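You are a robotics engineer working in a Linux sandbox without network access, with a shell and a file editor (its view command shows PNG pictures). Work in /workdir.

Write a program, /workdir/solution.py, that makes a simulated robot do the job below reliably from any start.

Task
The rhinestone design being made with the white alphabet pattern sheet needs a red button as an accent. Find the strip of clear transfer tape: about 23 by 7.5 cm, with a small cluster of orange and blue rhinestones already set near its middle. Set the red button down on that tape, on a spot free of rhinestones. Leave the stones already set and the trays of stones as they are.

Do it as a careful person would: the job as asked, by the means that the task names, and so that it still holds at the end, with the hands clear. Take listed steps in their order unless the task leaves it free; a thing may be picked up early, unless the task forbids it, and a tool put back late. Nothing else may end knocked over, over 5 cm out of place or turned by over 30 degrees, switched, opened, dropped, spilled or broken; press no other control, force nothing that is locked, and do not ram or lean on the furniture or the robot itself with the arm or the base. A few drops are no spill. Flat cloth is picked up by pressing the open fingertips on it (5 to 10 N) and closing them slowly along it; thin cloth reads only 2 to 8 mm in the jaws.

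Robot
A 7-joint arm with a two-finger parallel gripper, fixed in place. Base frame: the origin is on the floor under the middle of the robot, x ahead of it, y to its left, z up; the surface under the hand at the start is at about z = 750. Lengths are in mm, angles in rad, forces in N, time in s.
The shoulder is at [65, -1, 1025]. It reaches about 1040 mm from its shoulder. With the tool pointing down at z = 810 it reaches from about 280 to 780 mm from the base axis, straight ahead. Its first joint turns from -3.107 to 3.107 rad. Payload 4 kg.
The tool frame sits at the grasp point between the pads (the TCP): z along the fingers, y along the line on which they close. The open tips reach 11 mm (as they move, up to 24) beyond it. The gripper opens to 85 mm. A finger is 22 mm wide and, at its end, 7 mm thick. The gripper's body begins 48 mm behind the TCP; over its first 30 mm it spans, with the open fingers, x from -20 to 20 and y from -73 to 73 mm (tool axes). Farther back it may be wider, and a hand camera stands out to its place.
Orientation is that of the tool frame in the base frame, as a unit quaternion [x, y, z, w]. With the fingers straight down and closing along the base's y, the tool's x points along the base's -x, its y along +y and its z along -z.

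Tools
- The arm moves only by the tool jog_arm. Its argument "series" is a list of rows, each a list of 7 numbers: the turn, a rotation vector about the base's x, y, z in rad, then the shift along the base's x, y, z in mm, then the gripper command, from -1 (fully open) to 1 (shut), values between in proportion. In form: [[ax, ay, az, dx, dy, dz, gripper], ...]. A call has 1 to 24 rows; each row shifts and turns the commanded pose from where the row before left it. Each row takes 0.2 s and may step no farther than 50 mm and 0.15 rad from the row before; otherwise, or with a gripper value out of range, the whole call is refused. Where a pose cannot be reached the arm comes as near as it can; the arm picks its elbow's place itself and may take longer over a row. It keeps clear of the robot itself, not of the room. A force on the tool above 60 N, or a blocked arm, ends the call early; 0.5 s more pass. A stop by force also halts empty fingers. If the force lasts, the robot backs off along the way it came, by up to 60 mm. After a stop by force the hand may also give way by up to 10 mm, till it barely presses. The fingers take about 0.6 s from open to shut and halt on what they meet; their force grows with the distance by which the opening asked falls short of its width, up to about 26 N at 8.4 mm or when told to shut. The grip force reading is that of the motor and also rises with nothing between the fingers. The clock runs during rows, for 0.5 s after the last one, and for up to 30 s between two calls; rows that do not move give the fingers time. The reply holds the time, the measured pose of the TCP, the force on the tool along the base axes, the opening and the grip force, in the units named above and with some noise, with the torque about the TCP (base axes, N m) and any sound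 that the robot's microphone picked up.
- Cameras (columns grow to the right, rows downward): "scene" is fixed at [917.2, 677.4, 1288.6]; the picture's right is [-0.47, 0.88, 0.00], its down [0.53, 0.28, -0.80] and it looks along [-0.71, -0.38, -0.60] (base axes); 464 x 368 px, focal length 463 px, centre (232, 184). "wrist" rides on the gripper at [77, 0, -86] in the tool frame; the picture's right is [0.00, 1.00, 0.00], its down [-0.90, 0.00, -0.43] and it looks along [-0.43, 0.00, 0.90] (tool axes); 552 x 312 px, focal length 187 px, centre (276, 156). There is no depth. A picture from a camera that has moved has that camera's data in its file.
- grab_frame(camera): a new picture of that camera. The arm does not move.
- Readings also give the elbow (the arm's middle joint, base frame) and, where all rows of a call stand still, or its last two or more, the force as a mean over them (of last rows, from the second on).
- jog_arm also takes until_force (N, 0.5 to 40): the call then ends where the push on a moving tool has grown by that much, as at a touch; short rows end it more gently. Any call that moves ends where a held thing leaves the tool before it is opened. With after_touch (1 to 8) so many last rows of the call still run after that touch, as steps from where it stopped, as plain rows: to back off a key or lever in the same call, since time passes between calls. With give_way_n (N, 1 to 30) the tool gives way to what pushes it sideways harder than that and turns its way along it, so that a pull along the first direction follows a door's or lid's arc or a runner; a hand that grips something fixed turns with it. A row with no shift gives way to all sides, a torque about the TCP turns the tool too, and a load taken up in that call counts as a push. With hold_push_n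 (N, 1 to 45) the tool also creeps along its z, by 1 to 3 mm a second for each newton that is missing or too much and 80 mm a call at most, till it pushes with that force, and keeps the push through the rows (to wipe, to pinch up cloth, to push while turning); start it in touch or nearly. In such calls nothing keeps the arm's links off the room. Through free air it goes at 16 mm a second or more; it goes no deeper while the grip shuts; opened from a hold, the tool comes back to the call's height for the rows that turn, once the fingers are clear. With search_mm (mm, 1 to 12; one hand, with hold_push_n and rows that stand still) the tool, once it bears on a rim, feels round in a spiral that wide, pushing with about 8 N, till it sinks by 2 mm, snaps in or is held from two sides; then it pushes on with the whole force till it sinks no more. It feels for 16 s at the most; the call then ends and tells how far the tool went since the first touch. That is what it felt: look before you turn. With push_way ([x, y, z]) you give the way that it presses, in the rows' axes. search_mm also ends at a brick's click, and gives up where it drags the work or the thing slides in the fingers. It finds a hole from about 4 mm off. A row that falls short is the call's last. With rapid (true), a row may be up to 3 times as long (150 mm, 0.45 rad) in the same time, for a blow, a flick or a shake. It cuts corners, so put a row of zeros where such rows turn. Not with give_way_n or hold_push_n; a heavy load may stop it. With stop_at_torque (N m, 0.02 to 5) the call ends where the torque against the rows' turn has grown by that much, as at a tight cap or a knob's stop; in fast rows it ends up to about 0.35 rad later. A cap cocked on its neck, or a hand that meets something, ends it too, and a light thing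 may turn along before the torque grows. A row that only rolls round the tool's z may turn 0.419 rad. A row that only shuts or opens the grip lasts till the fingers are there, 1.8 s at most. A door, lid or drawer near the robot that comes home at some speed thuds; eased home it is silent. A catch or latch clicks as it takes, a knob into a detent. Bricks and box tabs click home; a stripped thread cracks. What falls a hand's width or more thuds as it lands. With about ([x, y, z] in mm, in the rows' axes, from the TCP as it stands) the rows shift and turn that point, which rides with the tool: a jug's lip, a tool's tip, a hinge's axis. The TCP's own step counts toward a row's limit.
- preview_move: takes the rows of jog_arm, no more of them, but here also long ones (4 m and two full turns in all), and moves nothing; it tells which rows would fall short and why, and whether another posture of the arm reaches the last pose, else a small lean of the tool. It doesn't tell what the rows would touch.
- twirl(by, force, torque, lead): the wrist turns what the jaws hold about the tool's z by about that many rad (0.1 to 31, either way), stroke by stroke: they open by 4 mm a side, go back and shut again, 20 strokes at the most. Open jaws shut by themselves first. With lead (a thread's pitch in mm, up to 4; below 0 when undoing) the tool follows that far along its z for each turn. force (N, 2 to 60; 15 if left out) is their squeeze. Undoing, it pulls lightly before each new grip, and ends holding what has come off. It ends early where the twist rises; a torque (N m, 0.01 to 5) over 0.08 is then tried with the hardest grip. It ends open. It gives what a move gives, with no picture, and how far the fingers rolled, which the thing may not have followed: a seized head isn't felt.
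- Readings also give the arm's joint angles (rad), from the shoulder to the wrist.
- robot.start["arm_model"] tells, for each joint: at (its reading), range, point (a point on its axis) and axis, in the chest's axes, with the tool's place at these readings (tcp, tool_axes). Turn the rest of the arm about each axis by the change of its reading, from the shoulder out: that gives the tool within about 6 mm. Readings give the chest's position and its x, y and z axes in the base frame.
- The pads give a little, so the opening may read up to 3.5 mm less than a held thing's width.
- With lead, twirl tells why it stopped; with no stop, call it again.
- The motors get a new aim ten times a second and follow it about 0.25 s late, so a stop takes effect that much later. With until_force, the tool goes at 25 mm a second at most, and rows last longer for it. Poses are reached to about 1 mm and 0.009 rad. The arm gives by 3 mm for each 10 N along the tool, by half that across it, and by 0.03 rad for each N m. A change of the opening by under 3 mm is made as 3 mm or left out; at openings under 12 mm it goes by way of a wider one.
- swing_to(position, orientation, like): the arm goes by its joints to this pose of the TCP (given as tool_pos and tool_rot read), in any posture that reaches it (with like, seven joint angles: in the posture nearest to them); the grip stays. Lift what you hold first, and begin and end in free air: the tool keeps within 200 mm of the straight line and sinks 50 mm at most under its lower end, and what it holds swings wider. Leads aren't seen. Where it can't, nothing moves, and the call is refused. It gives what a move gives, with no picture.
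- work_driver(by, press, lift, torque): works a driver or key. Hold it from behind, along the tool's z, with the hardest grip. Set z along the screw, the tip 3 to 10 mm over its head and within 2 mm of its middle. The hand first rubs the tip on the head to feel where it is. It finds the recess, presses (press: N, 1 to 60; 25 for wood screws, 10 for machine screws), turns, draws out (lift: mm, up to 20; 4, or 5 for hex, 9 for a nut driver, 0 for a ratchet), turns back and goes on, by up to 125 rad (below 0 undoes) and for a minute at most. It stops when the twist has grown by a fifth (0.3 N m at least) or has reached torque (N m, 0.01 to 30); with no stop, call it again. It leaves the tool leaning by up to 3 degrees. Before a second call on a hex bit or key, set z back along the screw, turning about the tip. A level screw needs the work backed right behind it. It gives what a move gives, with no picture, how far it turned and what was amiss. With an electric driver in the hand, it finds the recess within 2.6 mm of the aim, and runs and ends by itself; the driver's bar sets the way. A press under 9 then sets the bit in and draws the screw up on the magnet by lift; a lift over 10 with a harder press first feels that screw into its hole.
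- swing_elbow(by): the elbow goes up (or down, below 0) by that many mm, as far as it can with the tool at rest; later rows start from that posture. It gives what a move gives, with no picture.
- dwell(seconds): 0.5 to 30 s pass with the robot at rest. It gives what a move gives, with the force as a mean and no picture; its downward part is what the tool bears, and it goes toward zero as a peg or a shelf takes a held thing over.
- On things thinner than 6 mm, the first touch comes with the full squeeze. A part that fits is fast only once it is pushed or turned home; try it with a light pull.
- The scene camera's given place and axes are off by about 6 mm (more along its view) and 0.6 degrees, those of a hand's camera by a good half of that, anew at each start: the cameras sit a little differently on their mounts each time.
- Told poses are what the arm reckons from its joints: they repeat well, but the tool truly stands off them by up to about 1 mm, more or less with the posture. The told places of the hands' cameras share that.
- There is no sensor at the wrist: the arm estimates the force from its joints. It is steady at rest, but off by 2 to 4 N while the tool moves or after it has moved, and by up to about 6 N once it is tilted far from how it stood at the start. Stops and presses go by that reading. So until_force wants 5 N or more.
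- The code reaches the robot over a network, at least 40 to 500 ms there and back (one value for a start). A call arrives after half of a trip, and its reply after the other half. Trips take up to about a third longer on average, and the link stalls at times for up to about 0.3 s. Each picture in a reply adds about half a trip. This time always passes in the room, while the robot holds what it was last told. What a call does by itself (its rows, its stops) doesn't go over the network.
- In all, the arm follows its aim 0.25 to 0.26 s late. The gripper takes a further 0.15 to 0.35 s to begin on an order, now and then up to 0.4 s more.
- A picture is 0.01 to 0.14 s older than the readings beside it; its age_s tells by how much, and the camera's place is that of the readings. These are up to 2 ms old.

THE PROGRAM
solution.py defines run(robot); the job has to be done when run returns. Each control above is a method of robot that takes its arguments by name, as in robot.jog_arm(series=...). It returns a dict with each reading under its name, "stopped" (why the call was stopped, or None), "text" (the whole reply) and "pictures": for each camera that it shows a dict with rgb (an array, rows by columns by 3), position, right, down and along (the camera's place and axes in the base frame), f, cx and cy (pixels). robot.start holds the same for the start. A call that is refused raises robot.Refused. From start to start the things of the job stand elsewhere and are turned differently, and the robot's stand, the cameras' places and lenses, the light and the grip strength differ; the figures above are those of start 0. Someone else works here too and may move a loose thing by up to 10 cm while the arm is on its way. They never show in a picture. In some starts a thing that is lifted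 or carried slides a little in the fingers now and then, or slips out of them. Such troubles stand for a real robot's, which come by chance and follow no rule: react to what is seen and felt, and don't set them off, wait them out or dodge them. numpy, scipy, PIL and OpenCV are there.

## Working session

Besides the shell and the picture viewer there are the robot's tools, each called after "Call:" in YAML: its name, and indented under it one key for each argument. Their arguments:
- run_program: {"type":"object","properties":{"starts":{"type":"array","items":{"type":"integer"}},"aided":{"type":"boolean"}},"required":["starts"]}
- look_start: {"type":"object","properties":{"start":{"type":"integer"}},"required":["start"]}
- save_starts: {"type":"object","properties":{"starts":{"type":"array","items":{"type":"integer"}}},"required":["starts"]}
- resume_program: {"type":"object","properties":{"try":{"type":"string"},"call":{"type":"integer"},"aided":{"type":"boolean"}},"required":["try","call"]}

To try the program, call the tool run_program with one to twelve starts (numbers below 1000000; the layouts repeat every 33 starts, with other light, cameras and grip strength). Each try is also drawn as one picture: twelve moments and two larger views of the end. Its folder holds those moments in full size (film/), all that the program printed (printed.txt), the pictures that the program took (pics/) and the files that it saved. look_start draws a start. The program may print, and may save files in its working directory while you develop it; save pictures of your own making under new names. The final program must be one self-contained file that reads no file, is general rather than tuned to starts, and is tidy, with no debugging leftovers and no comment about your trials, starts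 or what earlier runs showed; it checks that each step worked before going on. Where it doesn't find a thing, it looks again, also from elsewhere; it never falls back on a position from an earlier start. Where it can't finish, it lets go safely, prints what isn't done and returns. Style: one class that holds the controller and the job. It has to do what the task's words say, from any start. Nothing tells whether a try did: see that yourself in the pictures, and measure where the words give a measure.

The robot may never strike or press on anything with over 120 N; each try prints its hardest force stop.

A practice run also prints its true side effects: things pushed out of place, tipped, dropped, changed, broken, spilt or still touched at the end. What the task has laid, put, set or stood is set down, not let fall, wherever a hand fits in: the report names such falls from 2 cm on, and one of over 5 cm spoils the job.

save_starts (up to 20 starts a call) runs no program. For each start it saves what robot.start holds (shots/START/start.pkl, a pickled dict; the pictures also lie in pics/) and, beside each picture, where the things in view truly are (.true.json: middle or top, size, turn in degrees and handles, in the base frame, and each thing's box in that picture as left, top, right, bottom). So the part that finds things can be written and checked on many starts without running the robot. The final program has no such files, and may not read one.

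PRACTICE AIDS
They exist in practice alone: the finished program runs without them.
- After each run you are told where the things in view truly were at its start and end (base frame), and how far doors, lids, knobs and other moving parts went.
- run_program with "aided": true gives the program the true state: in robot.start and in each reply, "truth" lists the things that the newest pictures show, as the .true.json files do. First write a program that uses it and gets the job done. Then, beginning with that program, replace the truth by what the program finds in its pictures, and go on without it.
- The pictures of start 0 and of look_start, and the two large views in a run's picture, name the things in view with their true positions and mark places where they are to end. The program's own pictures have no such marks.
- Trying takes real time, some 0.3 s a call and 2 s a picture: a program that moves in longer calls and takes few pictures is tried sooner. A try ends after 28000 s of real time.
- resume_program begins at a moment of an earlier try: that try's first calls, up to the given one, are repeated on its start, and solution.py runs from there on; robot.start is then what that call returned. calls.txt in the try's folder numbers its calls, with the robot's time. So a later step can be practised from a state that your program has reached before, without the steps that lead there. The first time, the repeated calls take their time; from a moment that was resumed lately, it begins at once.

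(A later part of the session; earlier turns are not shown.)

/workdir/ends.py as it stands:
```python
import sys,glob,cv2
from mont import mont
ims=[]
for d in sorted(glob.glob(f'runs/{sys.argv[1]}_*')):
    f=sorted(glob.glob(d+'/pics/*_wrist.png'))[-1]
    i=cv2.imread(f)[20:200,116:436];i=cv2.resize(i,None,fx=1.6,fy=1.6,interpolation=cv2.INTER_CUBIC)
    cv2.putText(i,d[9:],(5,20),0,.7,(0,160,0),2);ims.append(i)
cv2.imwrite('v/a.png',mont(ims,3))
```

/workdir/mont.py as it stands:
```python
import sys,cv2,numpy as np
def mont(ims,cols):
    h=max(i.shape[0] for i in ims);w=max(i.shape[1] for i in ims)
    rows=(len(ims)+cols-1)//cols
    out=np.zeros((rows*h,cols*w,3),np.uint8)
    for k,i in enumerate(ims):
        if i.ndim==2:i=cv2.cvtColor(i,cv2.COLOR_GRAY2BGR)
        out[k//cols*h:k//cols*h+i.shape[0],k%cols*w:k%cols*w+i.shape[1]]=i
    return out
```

Call:
run_program:
  starts: [1998,1999,2000,2001,2002,2003,2004,2006,2008,2009]

```text
start 1998: the program ran to its end; ended at 57 s after 39 calls; force stops 0; side effects: none; picture: runs/026_start1998/film.png
truly, at the start (base frame, mm): button middle [319.0, 426.0, 752.0], turned 94.0 degrees; transfer tape middle [141.0, 488.0, 750.0], its own corners [[255.0, 518.0, 750.0], [29.0, 525.0, 750.0], [27.0, 457.0, 750.0], [253.0, 450.0, 750.0]], 100% lying open; roll of transfer tape middle [485.0, 385.0, 784.0], turned 180.0 degrees; pot lid middle [563.0, 368.0, 772.0], turned 180.0 degrees; pot lid middle [627.0, 370.0, 772.0], turned 180.0 degrees; pot lid middle [563.0, 435.0, 772.0], turned 180.0 degrees; wax picker middle [243.0, 399.0, 753.0], turned 131.0 degrees; pot lid middle [624.0, 437.0, 772.0], turned 180.0 degrees; pot lid middle [694.0, 366.0, 772.0], turned 180.0 degrees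; pink sorting tray middle [496.0, 497.0, 755.0], turned -85.0 degrees
truly, at the end (base frame, mm): button middle [192.0, 486.0, 752.0], turned 95.0 degrees; transfer tape middle [141.0, 488.0, 750.0], its own corners [[255.0, 518.0, 750.0], [29.0, 525.0, 750.0], [27.0, 457.0, 750.0], [253.0, 450.0, 750.0]], 100% lying open; pattern sheet middle [150.0, 500.0, 750.0], its own corners [[303.0, 598.0, 750.0], [7.0, 612.0, 750.0], [-3.0, 402.0, 750.0], [294.0, 388.0, 750.0]], 100% lying open; wax picker middle [243.0, 399.0, 753.0], turned 131.0 degrees; tray of blue stones middle [153.0, 592.0, 756.0], turned 88.0 degrees; tray of green stones middle [-2.0, 506.0, 755.0], turned 67.0 degrees; tray of purple stones middle [-12.0, 586.0, 755.0], turned 131.0 degrees; tray of orange stones middle [76.0, 642.0, 755.0], turned -46.0 degrees; roll of transfer tape middle [485.0, 385.0, 784.0], turned 180.0 degrees; tweezer leg middle [403.0, 697.0, 754.0], turned to -0.0 degrees (shut 0.0, open 4.0); tweezers middle [408.0, 705.0, 754.0], turned 180.0 degrees; stone brush middle [470.0, 672.0, 755.0], turned -88.0 degrees; pot lid middle [563.0, 435.0, 772.0], turned 180.0 degrees; pot lid middle [563.0, 368.0, 772.0], turned 180.0 degrees
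truly, parts that move: tweezer leg turns from 0 (shut) to 4 (open) degrees: -0 at the start, -0 to -0 on the way, -0 at the end
Done: the red button lies on the tape, clear of the rhinestones.

start 1999: the program ran to its end; ended at 63 s after 42 calls; force stops 0; side effects: none; picture: runs/026_start1999/film.png
truly, at the start (base frame, mm): button middle [527.0, 543.0, 752.0], turned -69.0 degrees; transfer tape middle [241.0, 538.0, 750.0], its own corners [[355.0, 568.0, 750.0], [129.0, 575.0, 750.0], [127.0, 507.0, 750.0], [353.0, 500.0, 750.0]], 100% lying open; wax picker middle [343.0, 449.0, 753.0], turned 131.0 degrees; roll of transfer tape middle [585.0, 435.0, 784.0], turned 180.0 degrees; pot lid middle [663.0, 418.0, 772.0], turned 180.0 degrees; pot lid middle [727.0, 420.0, 772.0], turned 180.0 degrees; pattern sheet middle [250.0, 550.0, 750.0], its own corners [[403.0, 648.0, 750.0], [107.0, 662.0, 750.0], [97.0, 452.0, 750.0], [394.0, 438.0, 750.0]], 100% lying open; pink sorting tray middle [596.0, 547.0, 755.0], turned -85.0 degrees; pot lid middle [794.0, 416.0, 772.0], turned 180.0 degrees; button middle [460.0, 665.0, 752.0], turned 180.0 degrees; tray of blue stones middle [253.0, 641.0, 756.0], turned 89.0 degrees
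truly, at the end (base frame, mm): button middle [288.0, 533.0, 752.0], turned -67.0 degrees; transfer tape middle [241.0, 538.0, 750.0], its own corners [[355.0, 568.0, 750.0], [129.0, 575.0, 750.0], [127.0, 507.0, 750.0], [353.0, 500.0, 750.0]], 100% lying open; pattern sheet middle [250.0, 550.0, 750.0], its own corners [[403.0, 648.0, 750.0], [107.0, 662.0, 750.0], [97.0, 452.0, 750.0], [394.0, 438.0, 750.0]], 100% lying open; wax picker middle [343.0, 449.0, 753.0], turned 131.0 degrees; tray of blue stones middle [253.0, 641.0, 756.0], turned 89.0 degrees; tray of green stones middle [98.0, 555.0, 755.0], turned 67.0 degrees; tray of purple stones middle [88.0, 636.0, 755.0], turned 131.0 degrees; tray of orange stones middle [176.0, 692.0, 755.0], turned -46.0 degrees; button middle [460.0, 665.0, 752.0], turned 180.0 degrees; roll of transfer tape middle [585.0, 435.0, 784.0], turned 180.0 degrees; pink sorting tray middle [596.0, 547.0, 755.0], turned -85.0 degrees; tweezer leg middle [503.0, 747.0, 754.0], turned to -0.0 degrees (shut 0.0, open 4.0); tweezers middle [508.0, 755.0, 754.0], turned 180.0 degrees; yellow sorting tray middle [5.0, 781.0, 755.0], turned -160.0 degrees; stone brush middle [570.0, 722.0, 755.0], turned -88.0 degrees
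truly, parts that move: tweezer leg turns from 0 (shut) to 4 (open) degrees: -0 at the start, -0 to -0 on the way, -0 at the end
Attempt 1 failed: the button has moved.
Done: the red button lies on the tape, clear of the rhinestones.

start 2000: the program ran to its end; ended at 61 s after 36 calls; force stops 0; side effects: none; picture: runs/026_start2000/film.png
truly, at the start (base frame, mm): button middle [542.0, 342.0, 752.0], turned -96.0 degrees; transfer tape middle [291.0, 488.0, 750.0], its own corners [[405.0, 518.0, 750.0], [179.0, 525.0, 750.0], [177.0, 457.0, 750.0], [403.0, 450.0, 750.0]], 100% lying open; wax picker middle [393.0, 399.0, 753.0], turned 131.0 degrees; roll of transfer tape middle [635.0, 385.0, 784.0], turned -180.0 degrees
truly, at the end (base frame, mm): button middle [339.0, 485.0, 752.0], turned -92.0 degrees; transfer tape middle [291.0, 488.0, 750.0], its own corners [[405.0, 518.0, 750.0], [179.0, 525.0, 750.0], [177.0, 457.0, 750.0], [403.0, 450.0, 750.0]], 100% lying open; pattern sheet middle [300.0, 500.0, 750.0], its own corners [[453.0, 598.0, 750.0], [156.0, 612.0, 750.0], [147.0, 402.0, 750.0], [444.0, 388.0, 750.0]], 100% lying open; wax picker middle [393.0, 399.0, 753.0], turned 131.0 degrees; tray of blue stones middle [303.0, 592.0, 756.0], turned 89.0 degrees; tray of green stones middle [148.0, 506.0, 755.0], turned 67.0 degrees; tray of purple stones middle [138.0, 586.0, 755.0], turned 131.0 degrees; button middle [510.0, 606.0, 752.0], turned 180.0 degrees; roll of transfer tape middle [635.0, 385.0, 784.0], turned -180.0 degrees; pink sorting tray middle [646.0, 497.0, 755.0], turned -85.0 degrees; pot lid middle [713.0, 435.0, 772.0], turned -180.0 degrees
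Done: the red button lies on the tape, clear of the rhinestones.

start 2001: the program ran to its end; ended at 71 s after 42 calls; force stops 0; side effects: none; picture: runs/026_start2001/film.png
truly, at the start (base frame, mm): button middle [567.0, 431.0, 752.0], turned 163.0 degrees; transfer tape middle [291.0, 488.0, 750.0], its own corners [[405.0, 518.0, 750.0], [179.0, 525.0, 750.0], [177.0, 457.0, 750.0], [403.0, 450.0, 750.0]], 100% lying open; roll of transfer tape middle [635.0, 385.0, 784.0], turned 180.0 degrees
truly, at the end (base frame, mm): button middle [340.0, 486.0, 752.0], turned 159.0 degrees; transfer tape middle [291.0, 488.0, 750.0], its own corners [[405.0, 518.0, 750.0], [179.0, 525.0, 750.0], [177.0, 457.0, 750.0], [403.0, 450.0, 750.0]], 100% lying open; pattern sheet middle [300.0, 500.0, 750.0], its own corners [[453.0, 598.0, 750.0], [157.0, 612.0, 750.0], [147.0, 402.0, 750.0], [444.0, 388.0, 750.0]], 100% lying open; wax picker middle [393.0, 399.0, 753.0], turned 131.0 degrees; tray of blue stones middle [303.0, 591.0, 756.0], turned 89.0 degrees; tray of green stones middle [148.0, 505.0, 755.0], turned 67.0 degrees; tray of purple stones middle [138.0, 586.0, 755.0], turned 131.0 degrees; tray of orange stones middle [226.0, 642.0, 755.0], turned -46.0 degrees; button middle [510.0, 602.0, 752.0], turned 180.0 degrees; roll of transfer tape middle [635.0, 385.0, 784.0], turned 180.0 degrees
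truly, parts that move: tweezer leg turns from 0 (shut) to 4 (open) degrees: -0 at the start, -0 to -0 on the way, -0 at the end
Attempt 1 failed: the button has moved.
Done: the red button lies on the tape, clear of the rhinestones.

start 2002: the program ran to its end; ended at 67 s after 48 calls; force stops 0; side effects: none; picture: runs/026_start2002/film.png
truly, at the start (base frame, mm): button middle [468.0, 552.0, 752.0], turned -110.0 degrees; transfer tape middle [191.0, 488.0, 750.0], its own corners [[305.0, 518.0, 750.0], [79.0, 525.0, 750.0], [77.0, 457.0, 750.0], [303.0, 450.0, 750.0]], 100% lying open; pattern sheet middle [200.0, 500.0, 750.0], its own corners [[353.0, 598.0, 750.0], [57.0, 612.0, 750.0], [47.0, 402.0, 750.0], [344.0, 388.0, 750.0]], 100% lying open; tray of green stones middle [48.0, 505.0, 755.0], turned 67.0 degrees; wax picker middle [293.0, 399.0, 753.0], turned 131.0 degrees; tray of blue stones middle [203.0, 592.0, 756.0], turned 89.0 degrees; tray of purple stones middle [38.0, 586.0, 755.0], turned 131.0 degrees; tray of orange stones middle [126.0, 642.0, 755.0], turned -46.0 degrees; button middle [410.0, 623.0, 752.0], turned 180.0 degrees; roll of transfer tape middle [535.0, 385.0, 784.0], turned 180.0 degrees
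truly, at the end (base frame, mm): button middle [240.0, 487.0, 752.0], turned -113.0 degrees; transfer tape middle [191.0, 488.0, 750.0], its own corners [[305.0, 518.0, 750.0], [79.0, 525.0, 750.0], [77.0, 457.0, 750.0], [303.0, 450.0, 750.0]], 100% lying open; pattern sheet middle [200.0, 500.0, 750.0], its own corners [[353.0, 598.0, 750.0], [57.0, 612.0, 750.0], [47.0, 402.0, 750.0], [344.0, 388.0, 750.0]], 100% lying open; wax picker middle [293.0, 399.0, 753.0], turned 131.0 degrees; tray of blue stones middle [203.0, 592.0, 756.0], turned 89.0 degrees; tray of green stones middle [48.0, 505.0, 755.0], turned 67.0 degrees; tray of purple stones middle [38.0, 586.0, 755.0], turned 131.0 degrees; button middle [410.0, 623.0, 752.0], turned 180.0 degrees; roll of transfer tape middle [535.0, 385.0, 784.0], turned 180.0 degrees; pink sorting tray middle [546.0, 497.0, 755.0], turned -85.0 degrees; tweezer leg middle [453.0, 697.0, 754.0], turned to -0.0 degrees (shut 0.0, open 4.0); tweezers middle [458.0, 705.0, 754.0], turned 180.0 degrees; stone brush middle [520.0, 672.0, 755.0], turned -88.0 degrees; pot lid middle [613.0, 435.0, 772.0], turned 180.0 degrees; pot lid middle [613.0, 368.0, 772.0], turned 180.0 degrees
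truly, parts that move: tweezer leg turns from 0 (shut) to 4 (open) degrees: -0 at the start, -0 to -0 on the way, -0 at the end
Attempt 1 failed: the button is not to be seen under the hand.
Done: the red button lies on the tape, clear of the rhinestones.

start 2003: the program ran to its end; ended at 59 s after 36 calls; force stops 0; side effects: none; picture: runs/026_start2003/film.png
truly, at the start (base frame, mm): button middle [453.0, 509.0, 752.0], turned -95.0 degrees; transfer tape middle [241.0, 488.0, 750.0], its own corners [[355.0, 518.0, 750.0], [129.0, 525.0, 750.0], [127.0, 457.0, 750.0], [353.0, 450.0, 750.0]], 100% lying open; tray of green stones middle [98.0, 506.0, 755.0], turned 67.0 degrees; tray of purple stones middle [88.0, 586.0, 755.0], turned 131.0 degrees; tray of orange stones middle [176.0, 642.0, 755.0], turned -46.0 degrees; pattern sheet middle [250.0, 500.0, 750.0], its own corners [[403.0, 598.0, 750.0], [106.0, 612.0, 750.0], [97.0, 402.0, 750.0], [394.0, 388.0, 750.0]], 100% lying open; tray of blue stones middle [253.0, 592.0, 756.0], turned 89.0 degrees; yellow sorting tray middle [5.0, 731.0, 755.0], turned -160.0 degrees; squeegee middle [-125.0, 715.0, 756.0], turned -102.0 degrees; wax picker middle [343.0, 399.0, 753.0], turned 131.0 degrees
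truly, at the end (base frame, mm): button middle [288.0, 486.0, 752.0], turned -97.0 degrees; transfer tape middle [241.0, 488.0, 750.0], its own corners [[355.0, 518.0, 750.0], [129.0, 525.0, 750.0], [127.0, 457.0, 750.0], [353.0, 450.0, 750.0]], 100% lying open; pattern sheet middle [250.0, 500.0, 750.0], its own corners [[403.0, 598.0, 750.0], [106.0, 612.0, 750.0], [97.0, 402.0, 750.0], [394.0, 388.0, 750.0]], 100% lying open; wax picker middle [343.0, 399.0, 753.0], turned 131.0 degrees; tray of blue stones middle [253.0, 592.0, 756.0], turned 89.0 degrees; tray of green stones middle [98.0, 506.0, 755.0], turned 67.0 degrees; tray of purple stones middle [88.0, 586.0, 755.0], turned 131.0 degrees; tray of orange stones middle [176.0, 642.0, 755.0], turned -46.0 degrees; button middle [460.0, 642.0, 752.0], turned 180.0 degrees; roll of transfer tape middle [585.0, 385.0, 784.0], turned -180.0 degrees; yellow sorting tray middle [5.0, 731.0, 755.0], turned -160.0 degrees; tweezer leg middle [503.0, 698.0, 754.0], turned to -0.0 degrees (shut 0.0, open 4.0); tweezers middle [507.0, 705.0, 754.0], turned 180.0 degrees
truly, parts that move: tweezer leg turns from 0 (shut) to 4 (open) degrees: -0 at the start, -0 to -0 on the way, -0 at the end
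Done: the red button lies on the tape, clear of the rhinestones.

start 2004: the program ran to its end; ended at 56 s after 36 calls; force stops 0; side effects: none; picture: runs/026_start2004/film.png
truly, at the start (base frame, mm): button middle [507.0, 514.0, 752.0], turned -114.0 degrees; transfer tape middle [291.0, 538.0, 750.0], its own corners [[405.0, 568.0, 750.0], [179.0, 575.0, 750.0], [177.0, 507.0, 750.0], [403.0, 500.0, 750.0]], 100% lying open; wax picker middle [393.0, 449.0, 753.0], turned 131.0 degrees; roll of transfer tape middle [635.0, 435.0, 784.0], turned 180.0 degrees; pattern sheet middle [300.0, 550.0, 750.0], its own corners [[453.0, 648.0, 750.0], [157.0, 662.0, 750.0], [147.0, 452.0, 750.0], [444.0, 438.0, 750.0]], 100% lying open; pot lid middle [713.0, 418.0, 772.0], turned 180.0 degrees; button middle [560.0, 600.0, 752.0], turned 180.0 degrees; pink sorting tray middle [646.0, 547.0, 755.0], turned -85.0 degrees; pot lid middle [713.0, 485.0, 772.0], turned 180.0 degrees; tray of blue stones middle [303.0, 641.0, 756.0], turned 89.0 degrees; pot lid middle [777.0, 420.0, 772.0], turned 180.0 degrees; pot lid middle [774.0, 487.0, 772.0], turned 180.0 degrees
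truly, at the end (base frame, mm): button middle [338.0, 534.0, 752.0], turned -102.0 degrees; transfer tape middle [291.0, 538.0, 750.0], its own corners [[405.0, 568.0, 750.0], [179.0, 575.0, 750.0], [177.0, 507.0, 750.0], [403.0, 500.0, 750.0]], 100% lying open; pattern sheet middle [300.0, 550.0, 750.0], its own corners [[453.0, 648.0, 750.0], [157.0, 662.0, 750.0], [147.0, 452.0, 750.0], [444.0, 438.0, 750.0]], 100% lying open; wax picker middle [393.0, 449.0, 753.0], turned 131.0 degrees; tray of blue stones middle [303.0, 641.0, 756.0], turned 89.0 degrees; tray of green stones middle [148.0, 555.0, 755.0], turned 67.0 degrees; tray of purple stones middle [138.0, 636.0, 755.0], turned 131.0 degrees; tray of orange stones middle [226.0, 692.0, 755.0], turned -46.0 degrees; button middle [560.0, 600.0, 752.0], turned 180.0 degrees; roll of transfer tape middle [635.0, 435.0, 784.0], turned 180.0 degrees; pink sorting tray middle [646.0, 547.0, 755.0], turned -85.0 degrees; tweezer leg middle [553.0, 747.0, 754.0], turned to -0.0 degrees (shut 0.0, open 4.0); tweezers middle [558.0, 755.0, 754.0], turned 180.0 degrees; stone brush middle [620.0, 722.0, 755.0], turned -88.0 degrees; pot lid middle [713.0, 485.0, 772.0], turned 180.0 degrees
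truly, parts that move: tweezer leg turns from 0 (shut) to 4 (open) degrees: -0 at the start, -0 to -0 on the way, -0 at the end
Done: the red button lies on the tape, clear of the rhinestones.

start 2006: the program ran to its end; ended at 63 s after 39 calls; force stops 0; side effects: none; picture: runs/026_start2006/film.png
truly, at the start (base frame, mm): button middle [332.0, 625.0, 752.0], turned -135.0 degrees; transfer tape middle [141.0, 488.0, 750.0], its own corners [[255.0, 518.0, 750.0], [29.0, 525.0, 750.0], [27.0, 457.0, 750.0], [253.0, 450.0, 750.0]], 100% lying open; wax picker middle [243.0, 399.0, 753.0], turned 131.0 degrees; roll of transfer tape middle [485.0, 385.0, 784.0], turned 180.0 degrees; pattern sheet middle [150.0, 500.0, 750.0], its own corners [[303.0, 598.0, 750.0], [7.0, 612.0, 750.0], [-3.0, 402.0, 750.0], [294.0, 388.0, 750.0]], 100% lying open; button middle [408.0, 550.0, 752.0], turned 180.0 degrees; pot lid middle [563.0, 368.0, 772.0], turned 180.0 degrees; pink sorting tray middle [496.0, 497.0, 755.0], turned -85.0 degrees; pot lid middle [563.0, 435.0, 772.0], turned 180.0 degrees; tray of blue stones middle [153.0, 592.0, 756.0], turned 89.0 degrees; pot lid middle [627.0, 370.0, 772.0], turned 180.0 degrees; pot lid middle [624.0, 437.0, 772.0], turned 180.0 degrees; stone brush middle [470.0, 672.0, 755.0], turned -88.0 degrees; tweezer leg middle [403.0, 697.0, 754.0], turned to -0.0 degrees (shut 0.0, open 4.0); tweezers middle [408.0, 705.0, 754.0], turned 180.0 degrees; pot lid middle [694.0, 366.0, 772.0], turned 180.0 degrees
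truly, at the end (base frame, mm): button middle [189.0, 486.0, 752.0], turned -136.0 degrees; transfer tape middle [141.0, 488.0, 750.0], its own corners [[255.0, 518.0, 750.0], [29.0, 525.0, 750.0], [27.0, 457.0, 750.0], [253.0, 450.0, 750.0]], 100% lying open; pattern sheet middle [150.0, 500.0, 750.0], its own corners [[303.0, 598.0, 750.0], [7.0, 612.0, 750.0], [-3.0, 402.0, 750.0], [294.0, 388.0, 750.0]], 100% lying open; wax picker middle [243.0, 399.0, 753.0], turned 131.0 degrees; tray of blue stones middle [153.0, 592.0, 756.0], turned 89.0 degrees; tray of green stones middle [-2.0, 506.0, 755.0], turned 67.0 degrees; tray of purple stones middle [-12.0, 586.0, 755.0], turned 131.0 degrees; tray of orange stones middle [76.0, 642.0, 755.0], turned -46.0 degrees; button middle [408.0, 550.0, 752.0], turned 180.0 degrees; roll of transfer tape middle [485.0, 385.0, 784.0], turned 180.0 degrees; tweezer leg middle [403.0, 697.0, 754.0], turned to -0.0 degrees (shut 0.0, open 4.0); tweezers middle [408.0, 705.0, 754.0], turned 180.0 degrees; stone brush middle [470.0, 672.0, 755.0], turned -88.0 degrees; pot lid middle [563.0, 368.0, 772.0], turned 180.0 degrees
truly, parts that move: tweezer leg turns from 0 (shut) to 4 (open) degrees: -0 at the start, -0 to -0 on the way, -0 at the end
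Done: the red button lies on the tape, clear of the rhinestones.

start 2008: the program ran to its end; ended at 70 s after 39 calls; force stops 0; side effects: none; picture: runs/026_start2008/film.png
truly, at the start (base frame, mm): button middle [471.0, 558.0, 752.0], turned 2.0 degrees; transfer tape middle [291.0, 438.0, 750.0], its own corners [[405.0, 468.0, 750.0], [179.0, 475.0, 750.0], [177.0, 407.0, 750.0], [403.0, 400.0, 750.0]], 100% lying open; wax picker middle [393.0, 349.0, 753.0], turned 131.0 degrees; pattern sheet middle [300.0, 450.0, 750.0], its own corners [[453.0, 548.0, 750.0], [157.0, 562.0, 750.0], [147.0, 352.0, 750.0], [444.0, 338.0, 750.0]], 100% lying open; tray of blue stones middle [303.0, 541.0, 756.0], turned 89.0 degrees; button middle [548.0, 500.0, 752.0], turned 180.0 degrees; roll of transfer tape middle [635.0, 335.0, 784.0], turned 180.0 degrees; pink sorting tray middle [646.0, 447.0, 755.0], turned -85.0 degrees; tray of green stones middle [148.0, 455.0, 755.0], turned 67.0 degrees; pot lid middle [713.0, 385.0, 772.0], turned 180.0 degrees; tray of orange stones middle [226.0, 592.0, 755.0], turned -46.0 degrees; tweezer leg middle [553.0, 647.0, 754.0], turned to -0.0 degrees (shut 0.0, open 4.0); tweezers middle [558.0, 655.0, 754.0], turned 180.0 degrees; stone brush middle [620.0, 622.0, 755.0], turned -88.0 degrees; pot lid middle [774.0, 387.0, 772.0], turned 180.0 degrees; pot lid middle [777.0, 320.0, 772.0], turned 180.0 degrees
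truly, at the end (base frame, mm): button middle [340.0, 438.0, 752.0], turned 7.0 degrees; transfer tape middle [291.0, 438.0, 750.0], its own corners [[405.0, 468.0, 750.0], [179.0, 475.0, 750.0], [177.0, 407.0, 750.0], [403.0, 400.0, 750.0]], 100% lying open; pattern sheet middle [300.0, 450.0, 750.0], its own corners [[453.0, 548.0, 750.0], [157.0, 562.0, 750.0], [147.0, 352.0, 750.0], [444.0, 338.0, 750.0]], 100% lying open; wax picker middle [393.0, 349.0, 753.0], turned 131.0 degrees; tray of blue stones middle [303.0, 541.0, 756.0], turned 89.0 degrees; tray of green stones middle [148.0, 455.0, 755.0], turned 67.0 degrees; tray of purple stones middle [138.0, 536.0, 755.0], turned 131.0 degrees; tray of orange stones middle [226.0, 592.0, 755.0], turned -46.0 degrees; button middle [548.0, 500.0, 752.0], turned 180.0 degrees; roll of transfer tape middle [635.0, 335.0, 784.0], turned 180.0 degrees; pink sorting tray middle [646.0, 447.0, 755.0], turned -85.0 degrees; tweezer leg middle [553.0, 647.0, 754.0], turned to -0.0 degrees (shut 0.0, open 4.0); tweezers middle [558.0, 655.0, 754.0], turned 180.0 degrees; stone brush middle [620.0, 622.0, 755.0], turned -88.0 degrees; pot lid middle [713.0, 385.0, 772.0], turned 180.0 degrees
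truly, parts that move: tweezer leg turns from 0 (shut) to 4 (open) degrees: -0 at the start, -0 to -0 on the way, -0 at the end
Done: the red button lies on the tape, clear of the rhinestones.

start 2009: the program ran to its end; ended at 66 s after 36 calls; force stops 0; side effects: none; picture: runs/026_start2009/film.png
truly, at the start (base frame, mm): button middle [560.0, 464.0, 752.0], turned -98.0 degrees; transfer tape middle [291.0, 438.0, 750.0], its own corners [[405.0, 468.0, 750.0], [179.0, 475.0, 750.0], [177.0, 407.0, 750.0], [403.0, 400.0, 750.0]], 100% lying open; wax picker middle [393.0, 349.0, 753.0], turned 131.0 degrees; roll of transfer tape middle [635.0, 335.0, 784.0], turned 180.0 degrees
truly, at the end (base frame, mm): button middle [339.0, 437.0, 752.0], turned -98.0 degrees; transfer tape middle [291.0, 438.0, 750.0], its own corners [[405.0, 468.0, 750.0], [179.0, 475.0, 750.0], [177.0, 407.0, 750.0], [403.0, 400.0, 750.0]], 100% lying open; pattern sheet middle [300.0, 450.0, 750.0], its own corners [[453.0, 548.0, 750.0], [157.0, 562.0, 750.0], [147.0, 352.0, 750.0], [444.0, 338.0, 750.0]], 100% lying open; wax picker middle [393.0, 349.0, 753.0], turned 131.0 degrees; tray of blue stones middle [303.0, 541.0, 756.0], turned 89.0 degrees; tray of green stones middle [148.0, 455.0, 755.0], turned 67.0 degrees; tray of purple stones middle [138.0, 536.0, 755.0], turned 131.0 degrees; tray of orange stones middle [226.0, 592.0, 755.0], turned -46.0 degrees; button middle [510.0, 582.0, 752.0], turned 180.0 degrees; roll of transfer tape middle [635.0, 335.0, 784.0], turned 180.0 degrees; pink sorting tray middle [646.0, 447.0, 755.0], turned -85.0 degrees; tweezers middle [558.0, 655.0, 754.0], turned 180.0 degrees; pot lid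 middle [713.0, 385.0, 772.0], turned 180.0 degrees; pot lid middle [713.0, 318.0, 772.0], turned 180.0 degrees
truly, parts that move: tweezer leg turns from 0 (shut) to 4 (open) degrees: -0 at the start, -0 to -0 on the way, -0 at the end
Done: the red button lies on the tape, clear of the rhinestones.
```

```bash
cd /workdir && python ends.py 025 && cp v/a.png v/a25.png && python ends.py 026 && cp v/a.png v/a26.png && grep -H failed runs/02[456]_*/printed.txt; cmp core.py solution.py && echo same; cat seq.py; ls runs/025_start1983/pics | head -40
```

```text
runs/024_start1994/printed.txt:Attempt 1 failed: the button has moved.
runs/024_start1995/printed.txt:Attempt 1 failed: the button is not to be seen under the hand.
runs/024_start2005/printed.txt:Attempt 1 failed: the button is not to be seen under the hand.
runs/024_start2007/printed.txt:Attempt 1 failed: the button did not get to the tape.
runs/025_start1983/printed.txt:Attempt 1 failed: the button has moved.
runs/025_start1983/printed.txt:Attempt 2 failed: the button did not get to the tape.
runs/026_start1999/printed.txt:Attempt 1 failed: the button has moved.
runs/026_start2001/printed.txt:Attempt 1 failed: the button has moved.
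runs/026_start2002/printed.txt:Attempt 1 failed: the button is not to be seen under the hand.
same
import glob,cv2,json,sys,numpy as np
from mont import mont
import core
J=core.ButtonOnTape.__new__(core.ButtonOnTape)
def load(f):
    j=json.load(open(f[:-4]+'.json'))
    p={k:(np.array(v) if isinstance(v,list) else v) for k,v in j.items()}
    p['rgb']=cv2.imread(f)[...,::-1]; return p
if __name__=='__main__':
    d=sys.argv[1]; lo,hi=int(sys.argv[2]),int(sys.argv[3]); sc=float(sys.argv[4]); cols=int(sys.argv[5])
    ims=[];out=[]
    for f in sorted(glob.glob(f'runs/{d}/pics/*.png')):
        n=f.split('/')[-1]
        if not lo<=int(n[:3])<=hi: continue
        p=load(f); b=J.see_buttons(p)
        out.append(f"{n[:5]}({p['position'][0]:.0f},{p['position'][1]:.0f},z{p['position'][2]-750:.0f}):{[np.round(x).astype(int).tolist() for x in b]}")
        i=cv2.imread(f); i=cv2.resize(i,(int(552*sc),int(312*sc)),interpolation=cv2.INTER_AREA)
        cv2.putText(i,n[:5],(3,14),0,.5,(0,200,0),2); ims.append(i)
    print('\n'.join(out))
    cv2.imwrite('v/b.png',mont(ims,cols))
000_scene.json
000_scene.png
000_wrist.json
000_wrist.png
002_scene.json
002_scene.png
006_wrist.json
006_wrist.png
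010_wrist.json
010_wrist.png
014_wrist.json
014_wrist.png
017_wrist.json
017_wrist.png
021_wrist.json
021_wrist.png
025_wrist.json
025_wrist.png
029_wrist.json
029_wrist.png
046_wrist.json
046_wrist.png
048_wrist.json
048_wrist.png
052_wrist.json
052_wrist.png
056_wrist.json
056_wrist.png
067_wrist.json
067_wrist.png
087_wrist.json
087_wrist.png
```

View /workdir/v/a25.png

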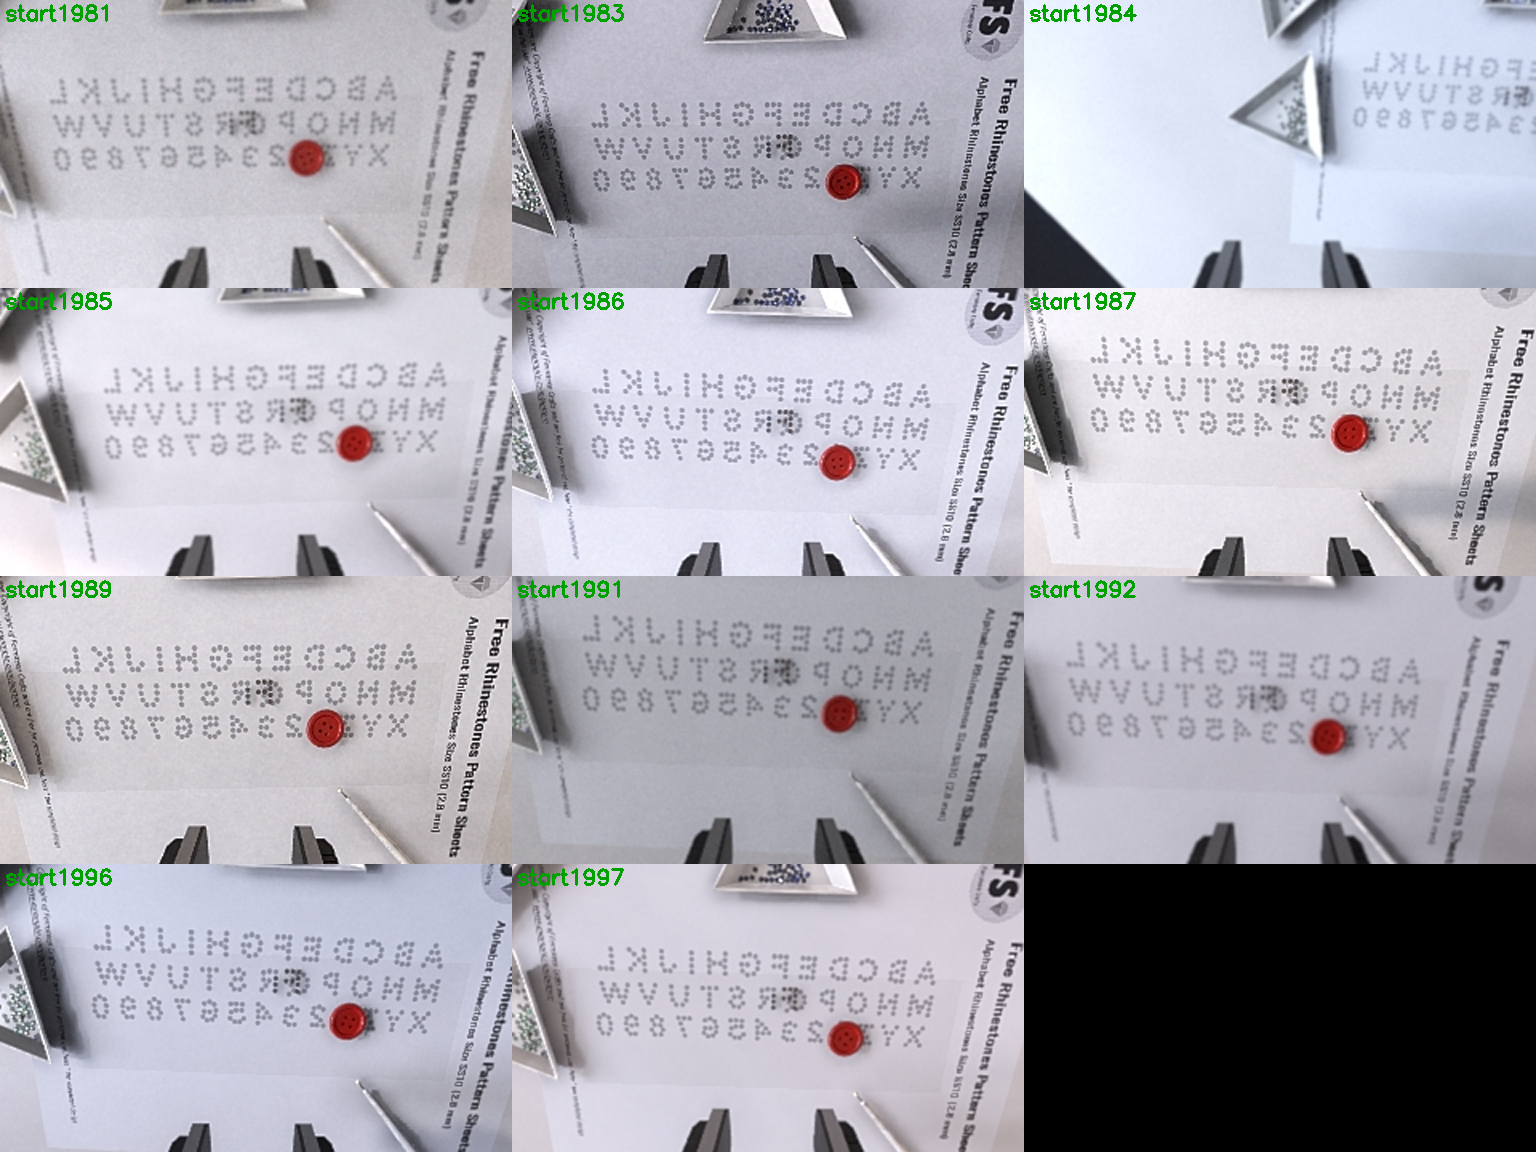

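View /workdir/v/a26.png

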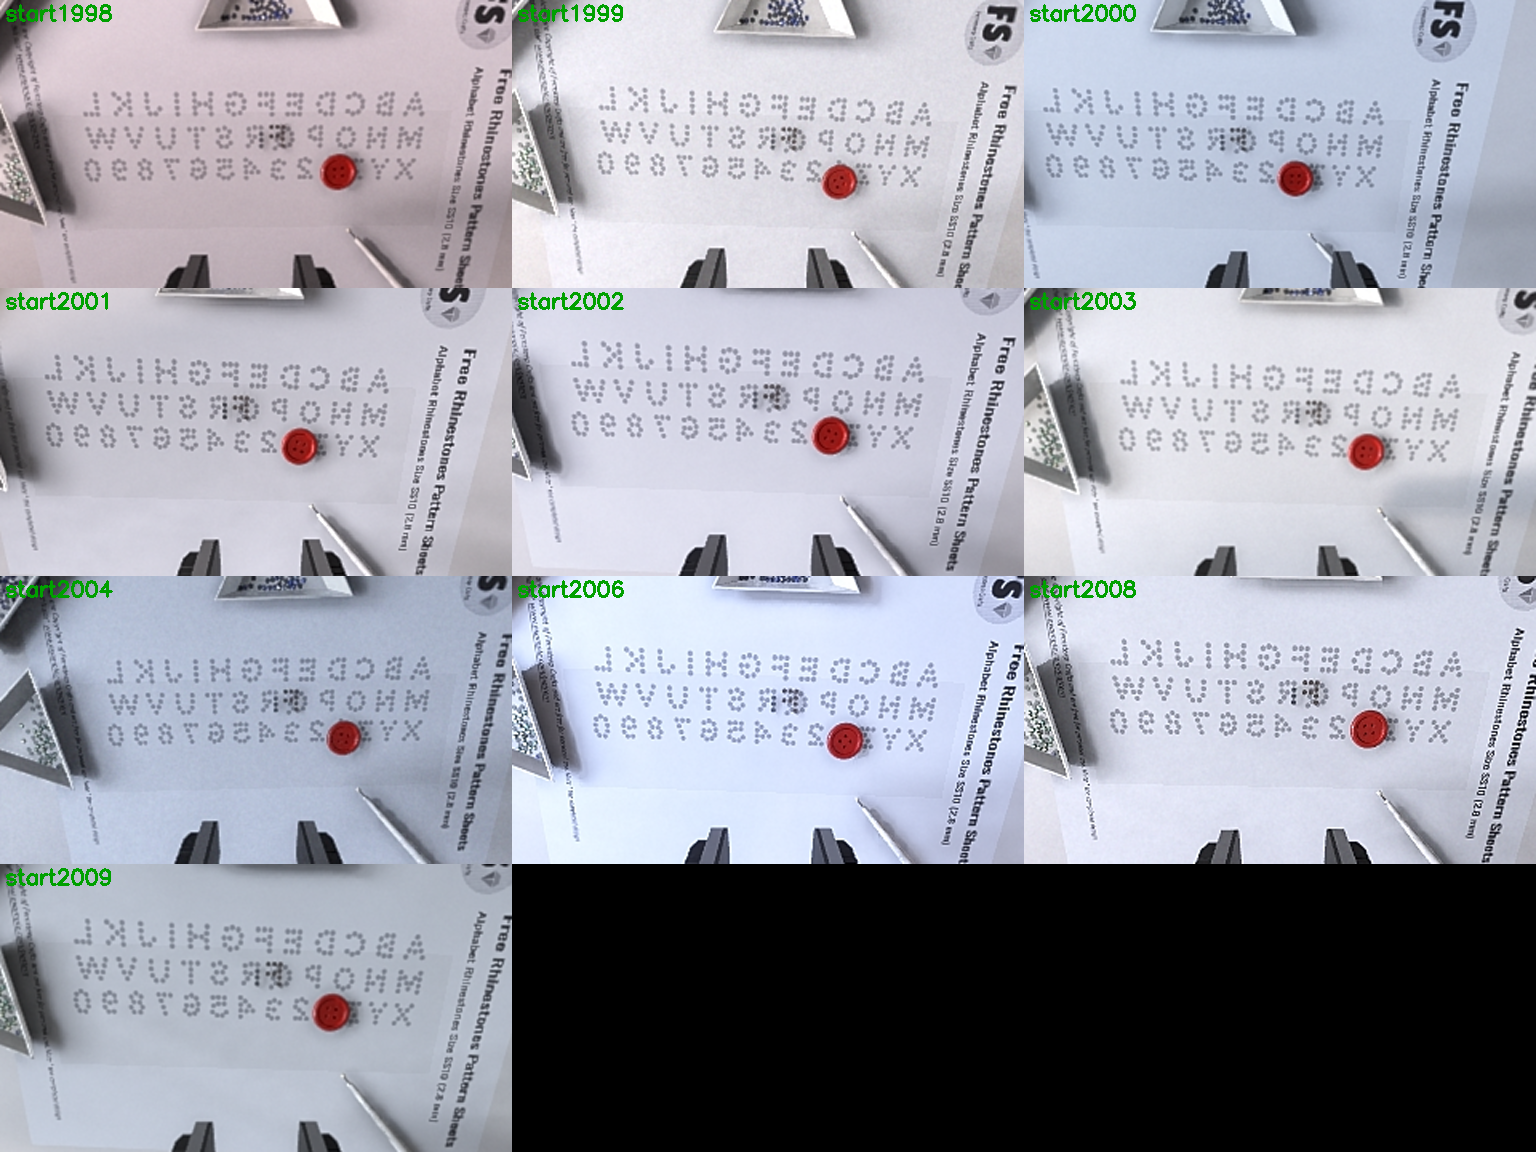

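```bash
cd /workdir && for r in 024_start1994 024_start1995 024_start2005 024_start2007 025_start1983 026_start1999 026_start2001 026_start2002; do echo "== $r"; python seq.py $r 0 999 0.5 4 | tr '\n' ' '; echo; done; echo; python seq.py 025_start1984 0 999 0.7 4; grep -il "left the tool" runs/02[456]_*/* 2>/dev/null; ls runs/024_start2007; grep -n -i "stop\|left" runs/024_start2007/calls.txt | head -5 | cut -c1-200
```

```text
== 024_start1994
000_s(-2,993,z506):[[414, 638]] 000_w(432,284,z324):[[420, 627]] 002_s(-2,993,z506):[[414, 638]] 006_w(289,459,z180):[] 010_w(413,639,z294):[[413, 636]] 013_w(449,699,z150):[[414, 636]] 017_w(451,699,z128):[[501, 618]] 020_w(502,618,z294):[[498, 618]] 024_w(558,637,z160):[[501, 619]] 028_w(562,636,z136):[[501, 619]] 039_w(396,458,z145):[[328, 434]] 054_w(288,459,z180):[[336, 435]] 
== 024_start1995
000_s(569,338,z731):[[365, 339]] 000_w(-167,430,z267):[] 002_s(569,338,z731):[[365, 339]] 006_w(151,504,z180):[[357, 343]] 010_w(365,340,z295):[[355, 343]] 014_w(352,425,z144):[] 018_w(358,344,z295):[[446, 335]] 020_w(449,337,z295):[[446, 335]] 025_w(443,326,z174):[[447, 335]] 028_w(444,326,z152):[[447, 335]] 047_w(183,477,z160):[[187, 486]] 062_w(150,505,z180):[[186, 484]] 
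== 024_start2005
000_s(295,630,z618):[[506, 225]] 000_w(466,-26,z349):[[511, 207]] 002_s(295,630,z618):[[506, 225]] 007_w(736,59,z181):[] 011_w(505,226,z295):[[507, 216]] 015_w(575,244,z148):[] 018_w(508,214,z296):[[440, 241]] 020_w(442,239,z296):[[440, 241]] 024_w(504,277,z148):[[441, 241]] 028_w(506,278,z125):[[441, 241]] 039_w(826,128,z132):[[750, 89]] 054_w(736,58,z180):[[763, 96]] 
== 024_start2007
000_s(824,774,z500):[[512, 476]] 000_w(99,424,z373):[[509, 469]] 002_s(824,774,z500):[[512, 476]] 006_w(247,605,z180):[[505, 474]] 010_w(513,475,z295):[[506, 478]] 014_w(431,482,z144):[[507, 471]] 018_w(430,482,z121):[[507, 471]] 034_w(507,474,z295):[[488, 490]] 038_w(554,530,z144):[[489, 490]] 042_w(555,530,z121):[[489, 491]] 054_w(354,625,z130):[[274, 582]] 069_w(248,606,z180):[[285, 587]] 
== 025_start1983
000_s(427,839,z559):[[409, 378]] 000_w(129,412,z367):[[405, 365]] 002_s(427,839,z559):[[409, 378]] 006_w(148,469,z180):[[405, 364]] 010_w(410,378,z295):[[403, 364]] 014_w(480,378,z143):[[402, 364]] 017_w(480,378,z121):[[455, 410]] 021_w(458,412,z294):[[455, 410]] 025_w(455,483,z144):[[457, 410]] 029_w(455,483,z120):[[456, 410]] 046_w(455,412,z295):[[381, 432]] 048_w(381,434,z295):[[381, 431]] 052_w(457,444,z144):[[380, 432]] 056_w(458,444,z121):[[380, 432]] 067_w(268,443,z129):[[176, 433]] 087_w(148,469,z180):[[192, 435]] 
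== 026_start1999
000_s(908,465,z605):[[527, 552]] 000_w(346,271,z270):[[525, 536]] 002_s(908,465,z605):[[527, 552]] 006_w(242,564,z180):[] 009_w(526,553,z294):[[526, 543]] 013_w(595,557,z148):[[545, 600]] 017_w(543,599,z295):[[544, 601]] 020_w(574,654,z160):[[545, 602]] 024_w(576,655,z137):[[545, 603]] 035_w(320,588,z144):[[284, 527]] 050_w(242,564,z179):[[286, 532]] 
== 026_start2001
000_s(925,520,z601):[[585, 428]] 000_w(466,22,z345):[[566, 432]] 002_s(925,520,z601):[[585, 428]] 006_w(317,504,z179):[[570, 432]] 010_w(585,427,z295):[[569, 429]] 014_w(526,495,z144):[[573, 509]] 017_w(571,507,z295):[[572, 507]] 022_w(635,546,z149):[[571, 507]] 025_w(635,546,z126):[[571, 507]] 036_w(404,523,z134):[[331, 477]] 051_w(316,504,z180):[[342, 486]] 
== 026_start2002
000_s(-92,919,z561):[[482, 551]] 000_w(87,430,z334):[[464, 554]] 002_s(-92,919,z561):[[482, 551]] 006_w(206,501,z181):[] 010_w(483,551,z296):[[471, 554]] 013_w(515,615,z145):[[471, 553]] 017_w(515,613,z122):[] 021_w(469,552,z295):[] 022_s(-92,919,z561):[[400, 516]] 024_w(401,517,z296):[[390, 520]] 028_w(456,554,z145):[[390, 518]] 031_w(455,554,z122):[[389, 518]] 042_w(311,519,z128):[[232, 481]] 057_w(206,501,z180):[[242, 490]] 

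000_s(674,864,z583):[[425, 611]]
000_w(307,310,z299):[[420, 599]]
002_s(674,864,z583):[[425, 611]]
006_w(244,516,z180):[]
011_w(91,458,z216):[]
015_w(426,611,z296):[[429, 605]]
019_w(487,646,z146):[[431, 605]]
022_w(487,648,z123):[[431, 605]]
034_w(349,525,z130):[[282, 477]]
049_w(91,459,z215):[[283, 484]]
runs/024_start1980/solution.py
runs/024_start1982/solution.py
runs/024_start1988/solution.py
runs/024_start1990/solution.py
runs/024_start1993/solution.py
runs/024_start1994/solution.py
runs/024_start1995/solution.py
runs/024_start2005/solution.py
runs/024_start2007/solution.py
runs/024_start2010/solution.py
runs/024_start2011/solution.py
runs/024_start2012/solution.py
runs/025_start1981/solution.py
runs/025_start1983/solution.py
runs/025_start1984/solution.py
runs/025_start1985/solution.py
runs/025_start1986/solution.py
runs/025_start1987/solution.py
runs/025_start1989/solution.py
runs/025_start1991/solution.py
runs/025_start1992/solution.py
runs/025_start1996/solution.py
runs/025_start1997/solution.py
runs/026_start1998/solution.py
runs/026_start1999/solution.py
runs/026_start2000/solution.py
runs/026_start2001/solution.py
runs/026_start2002/solution.py
runs/026_start2003/solution.py
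runs/026_start2004/solution.py
runs/026_start2006/solution.py
runs/026_start2008/solution.py
runs/026_start2009/solution.py
calls.txt
film
film.png
pics
printed.txt
solution.py
```

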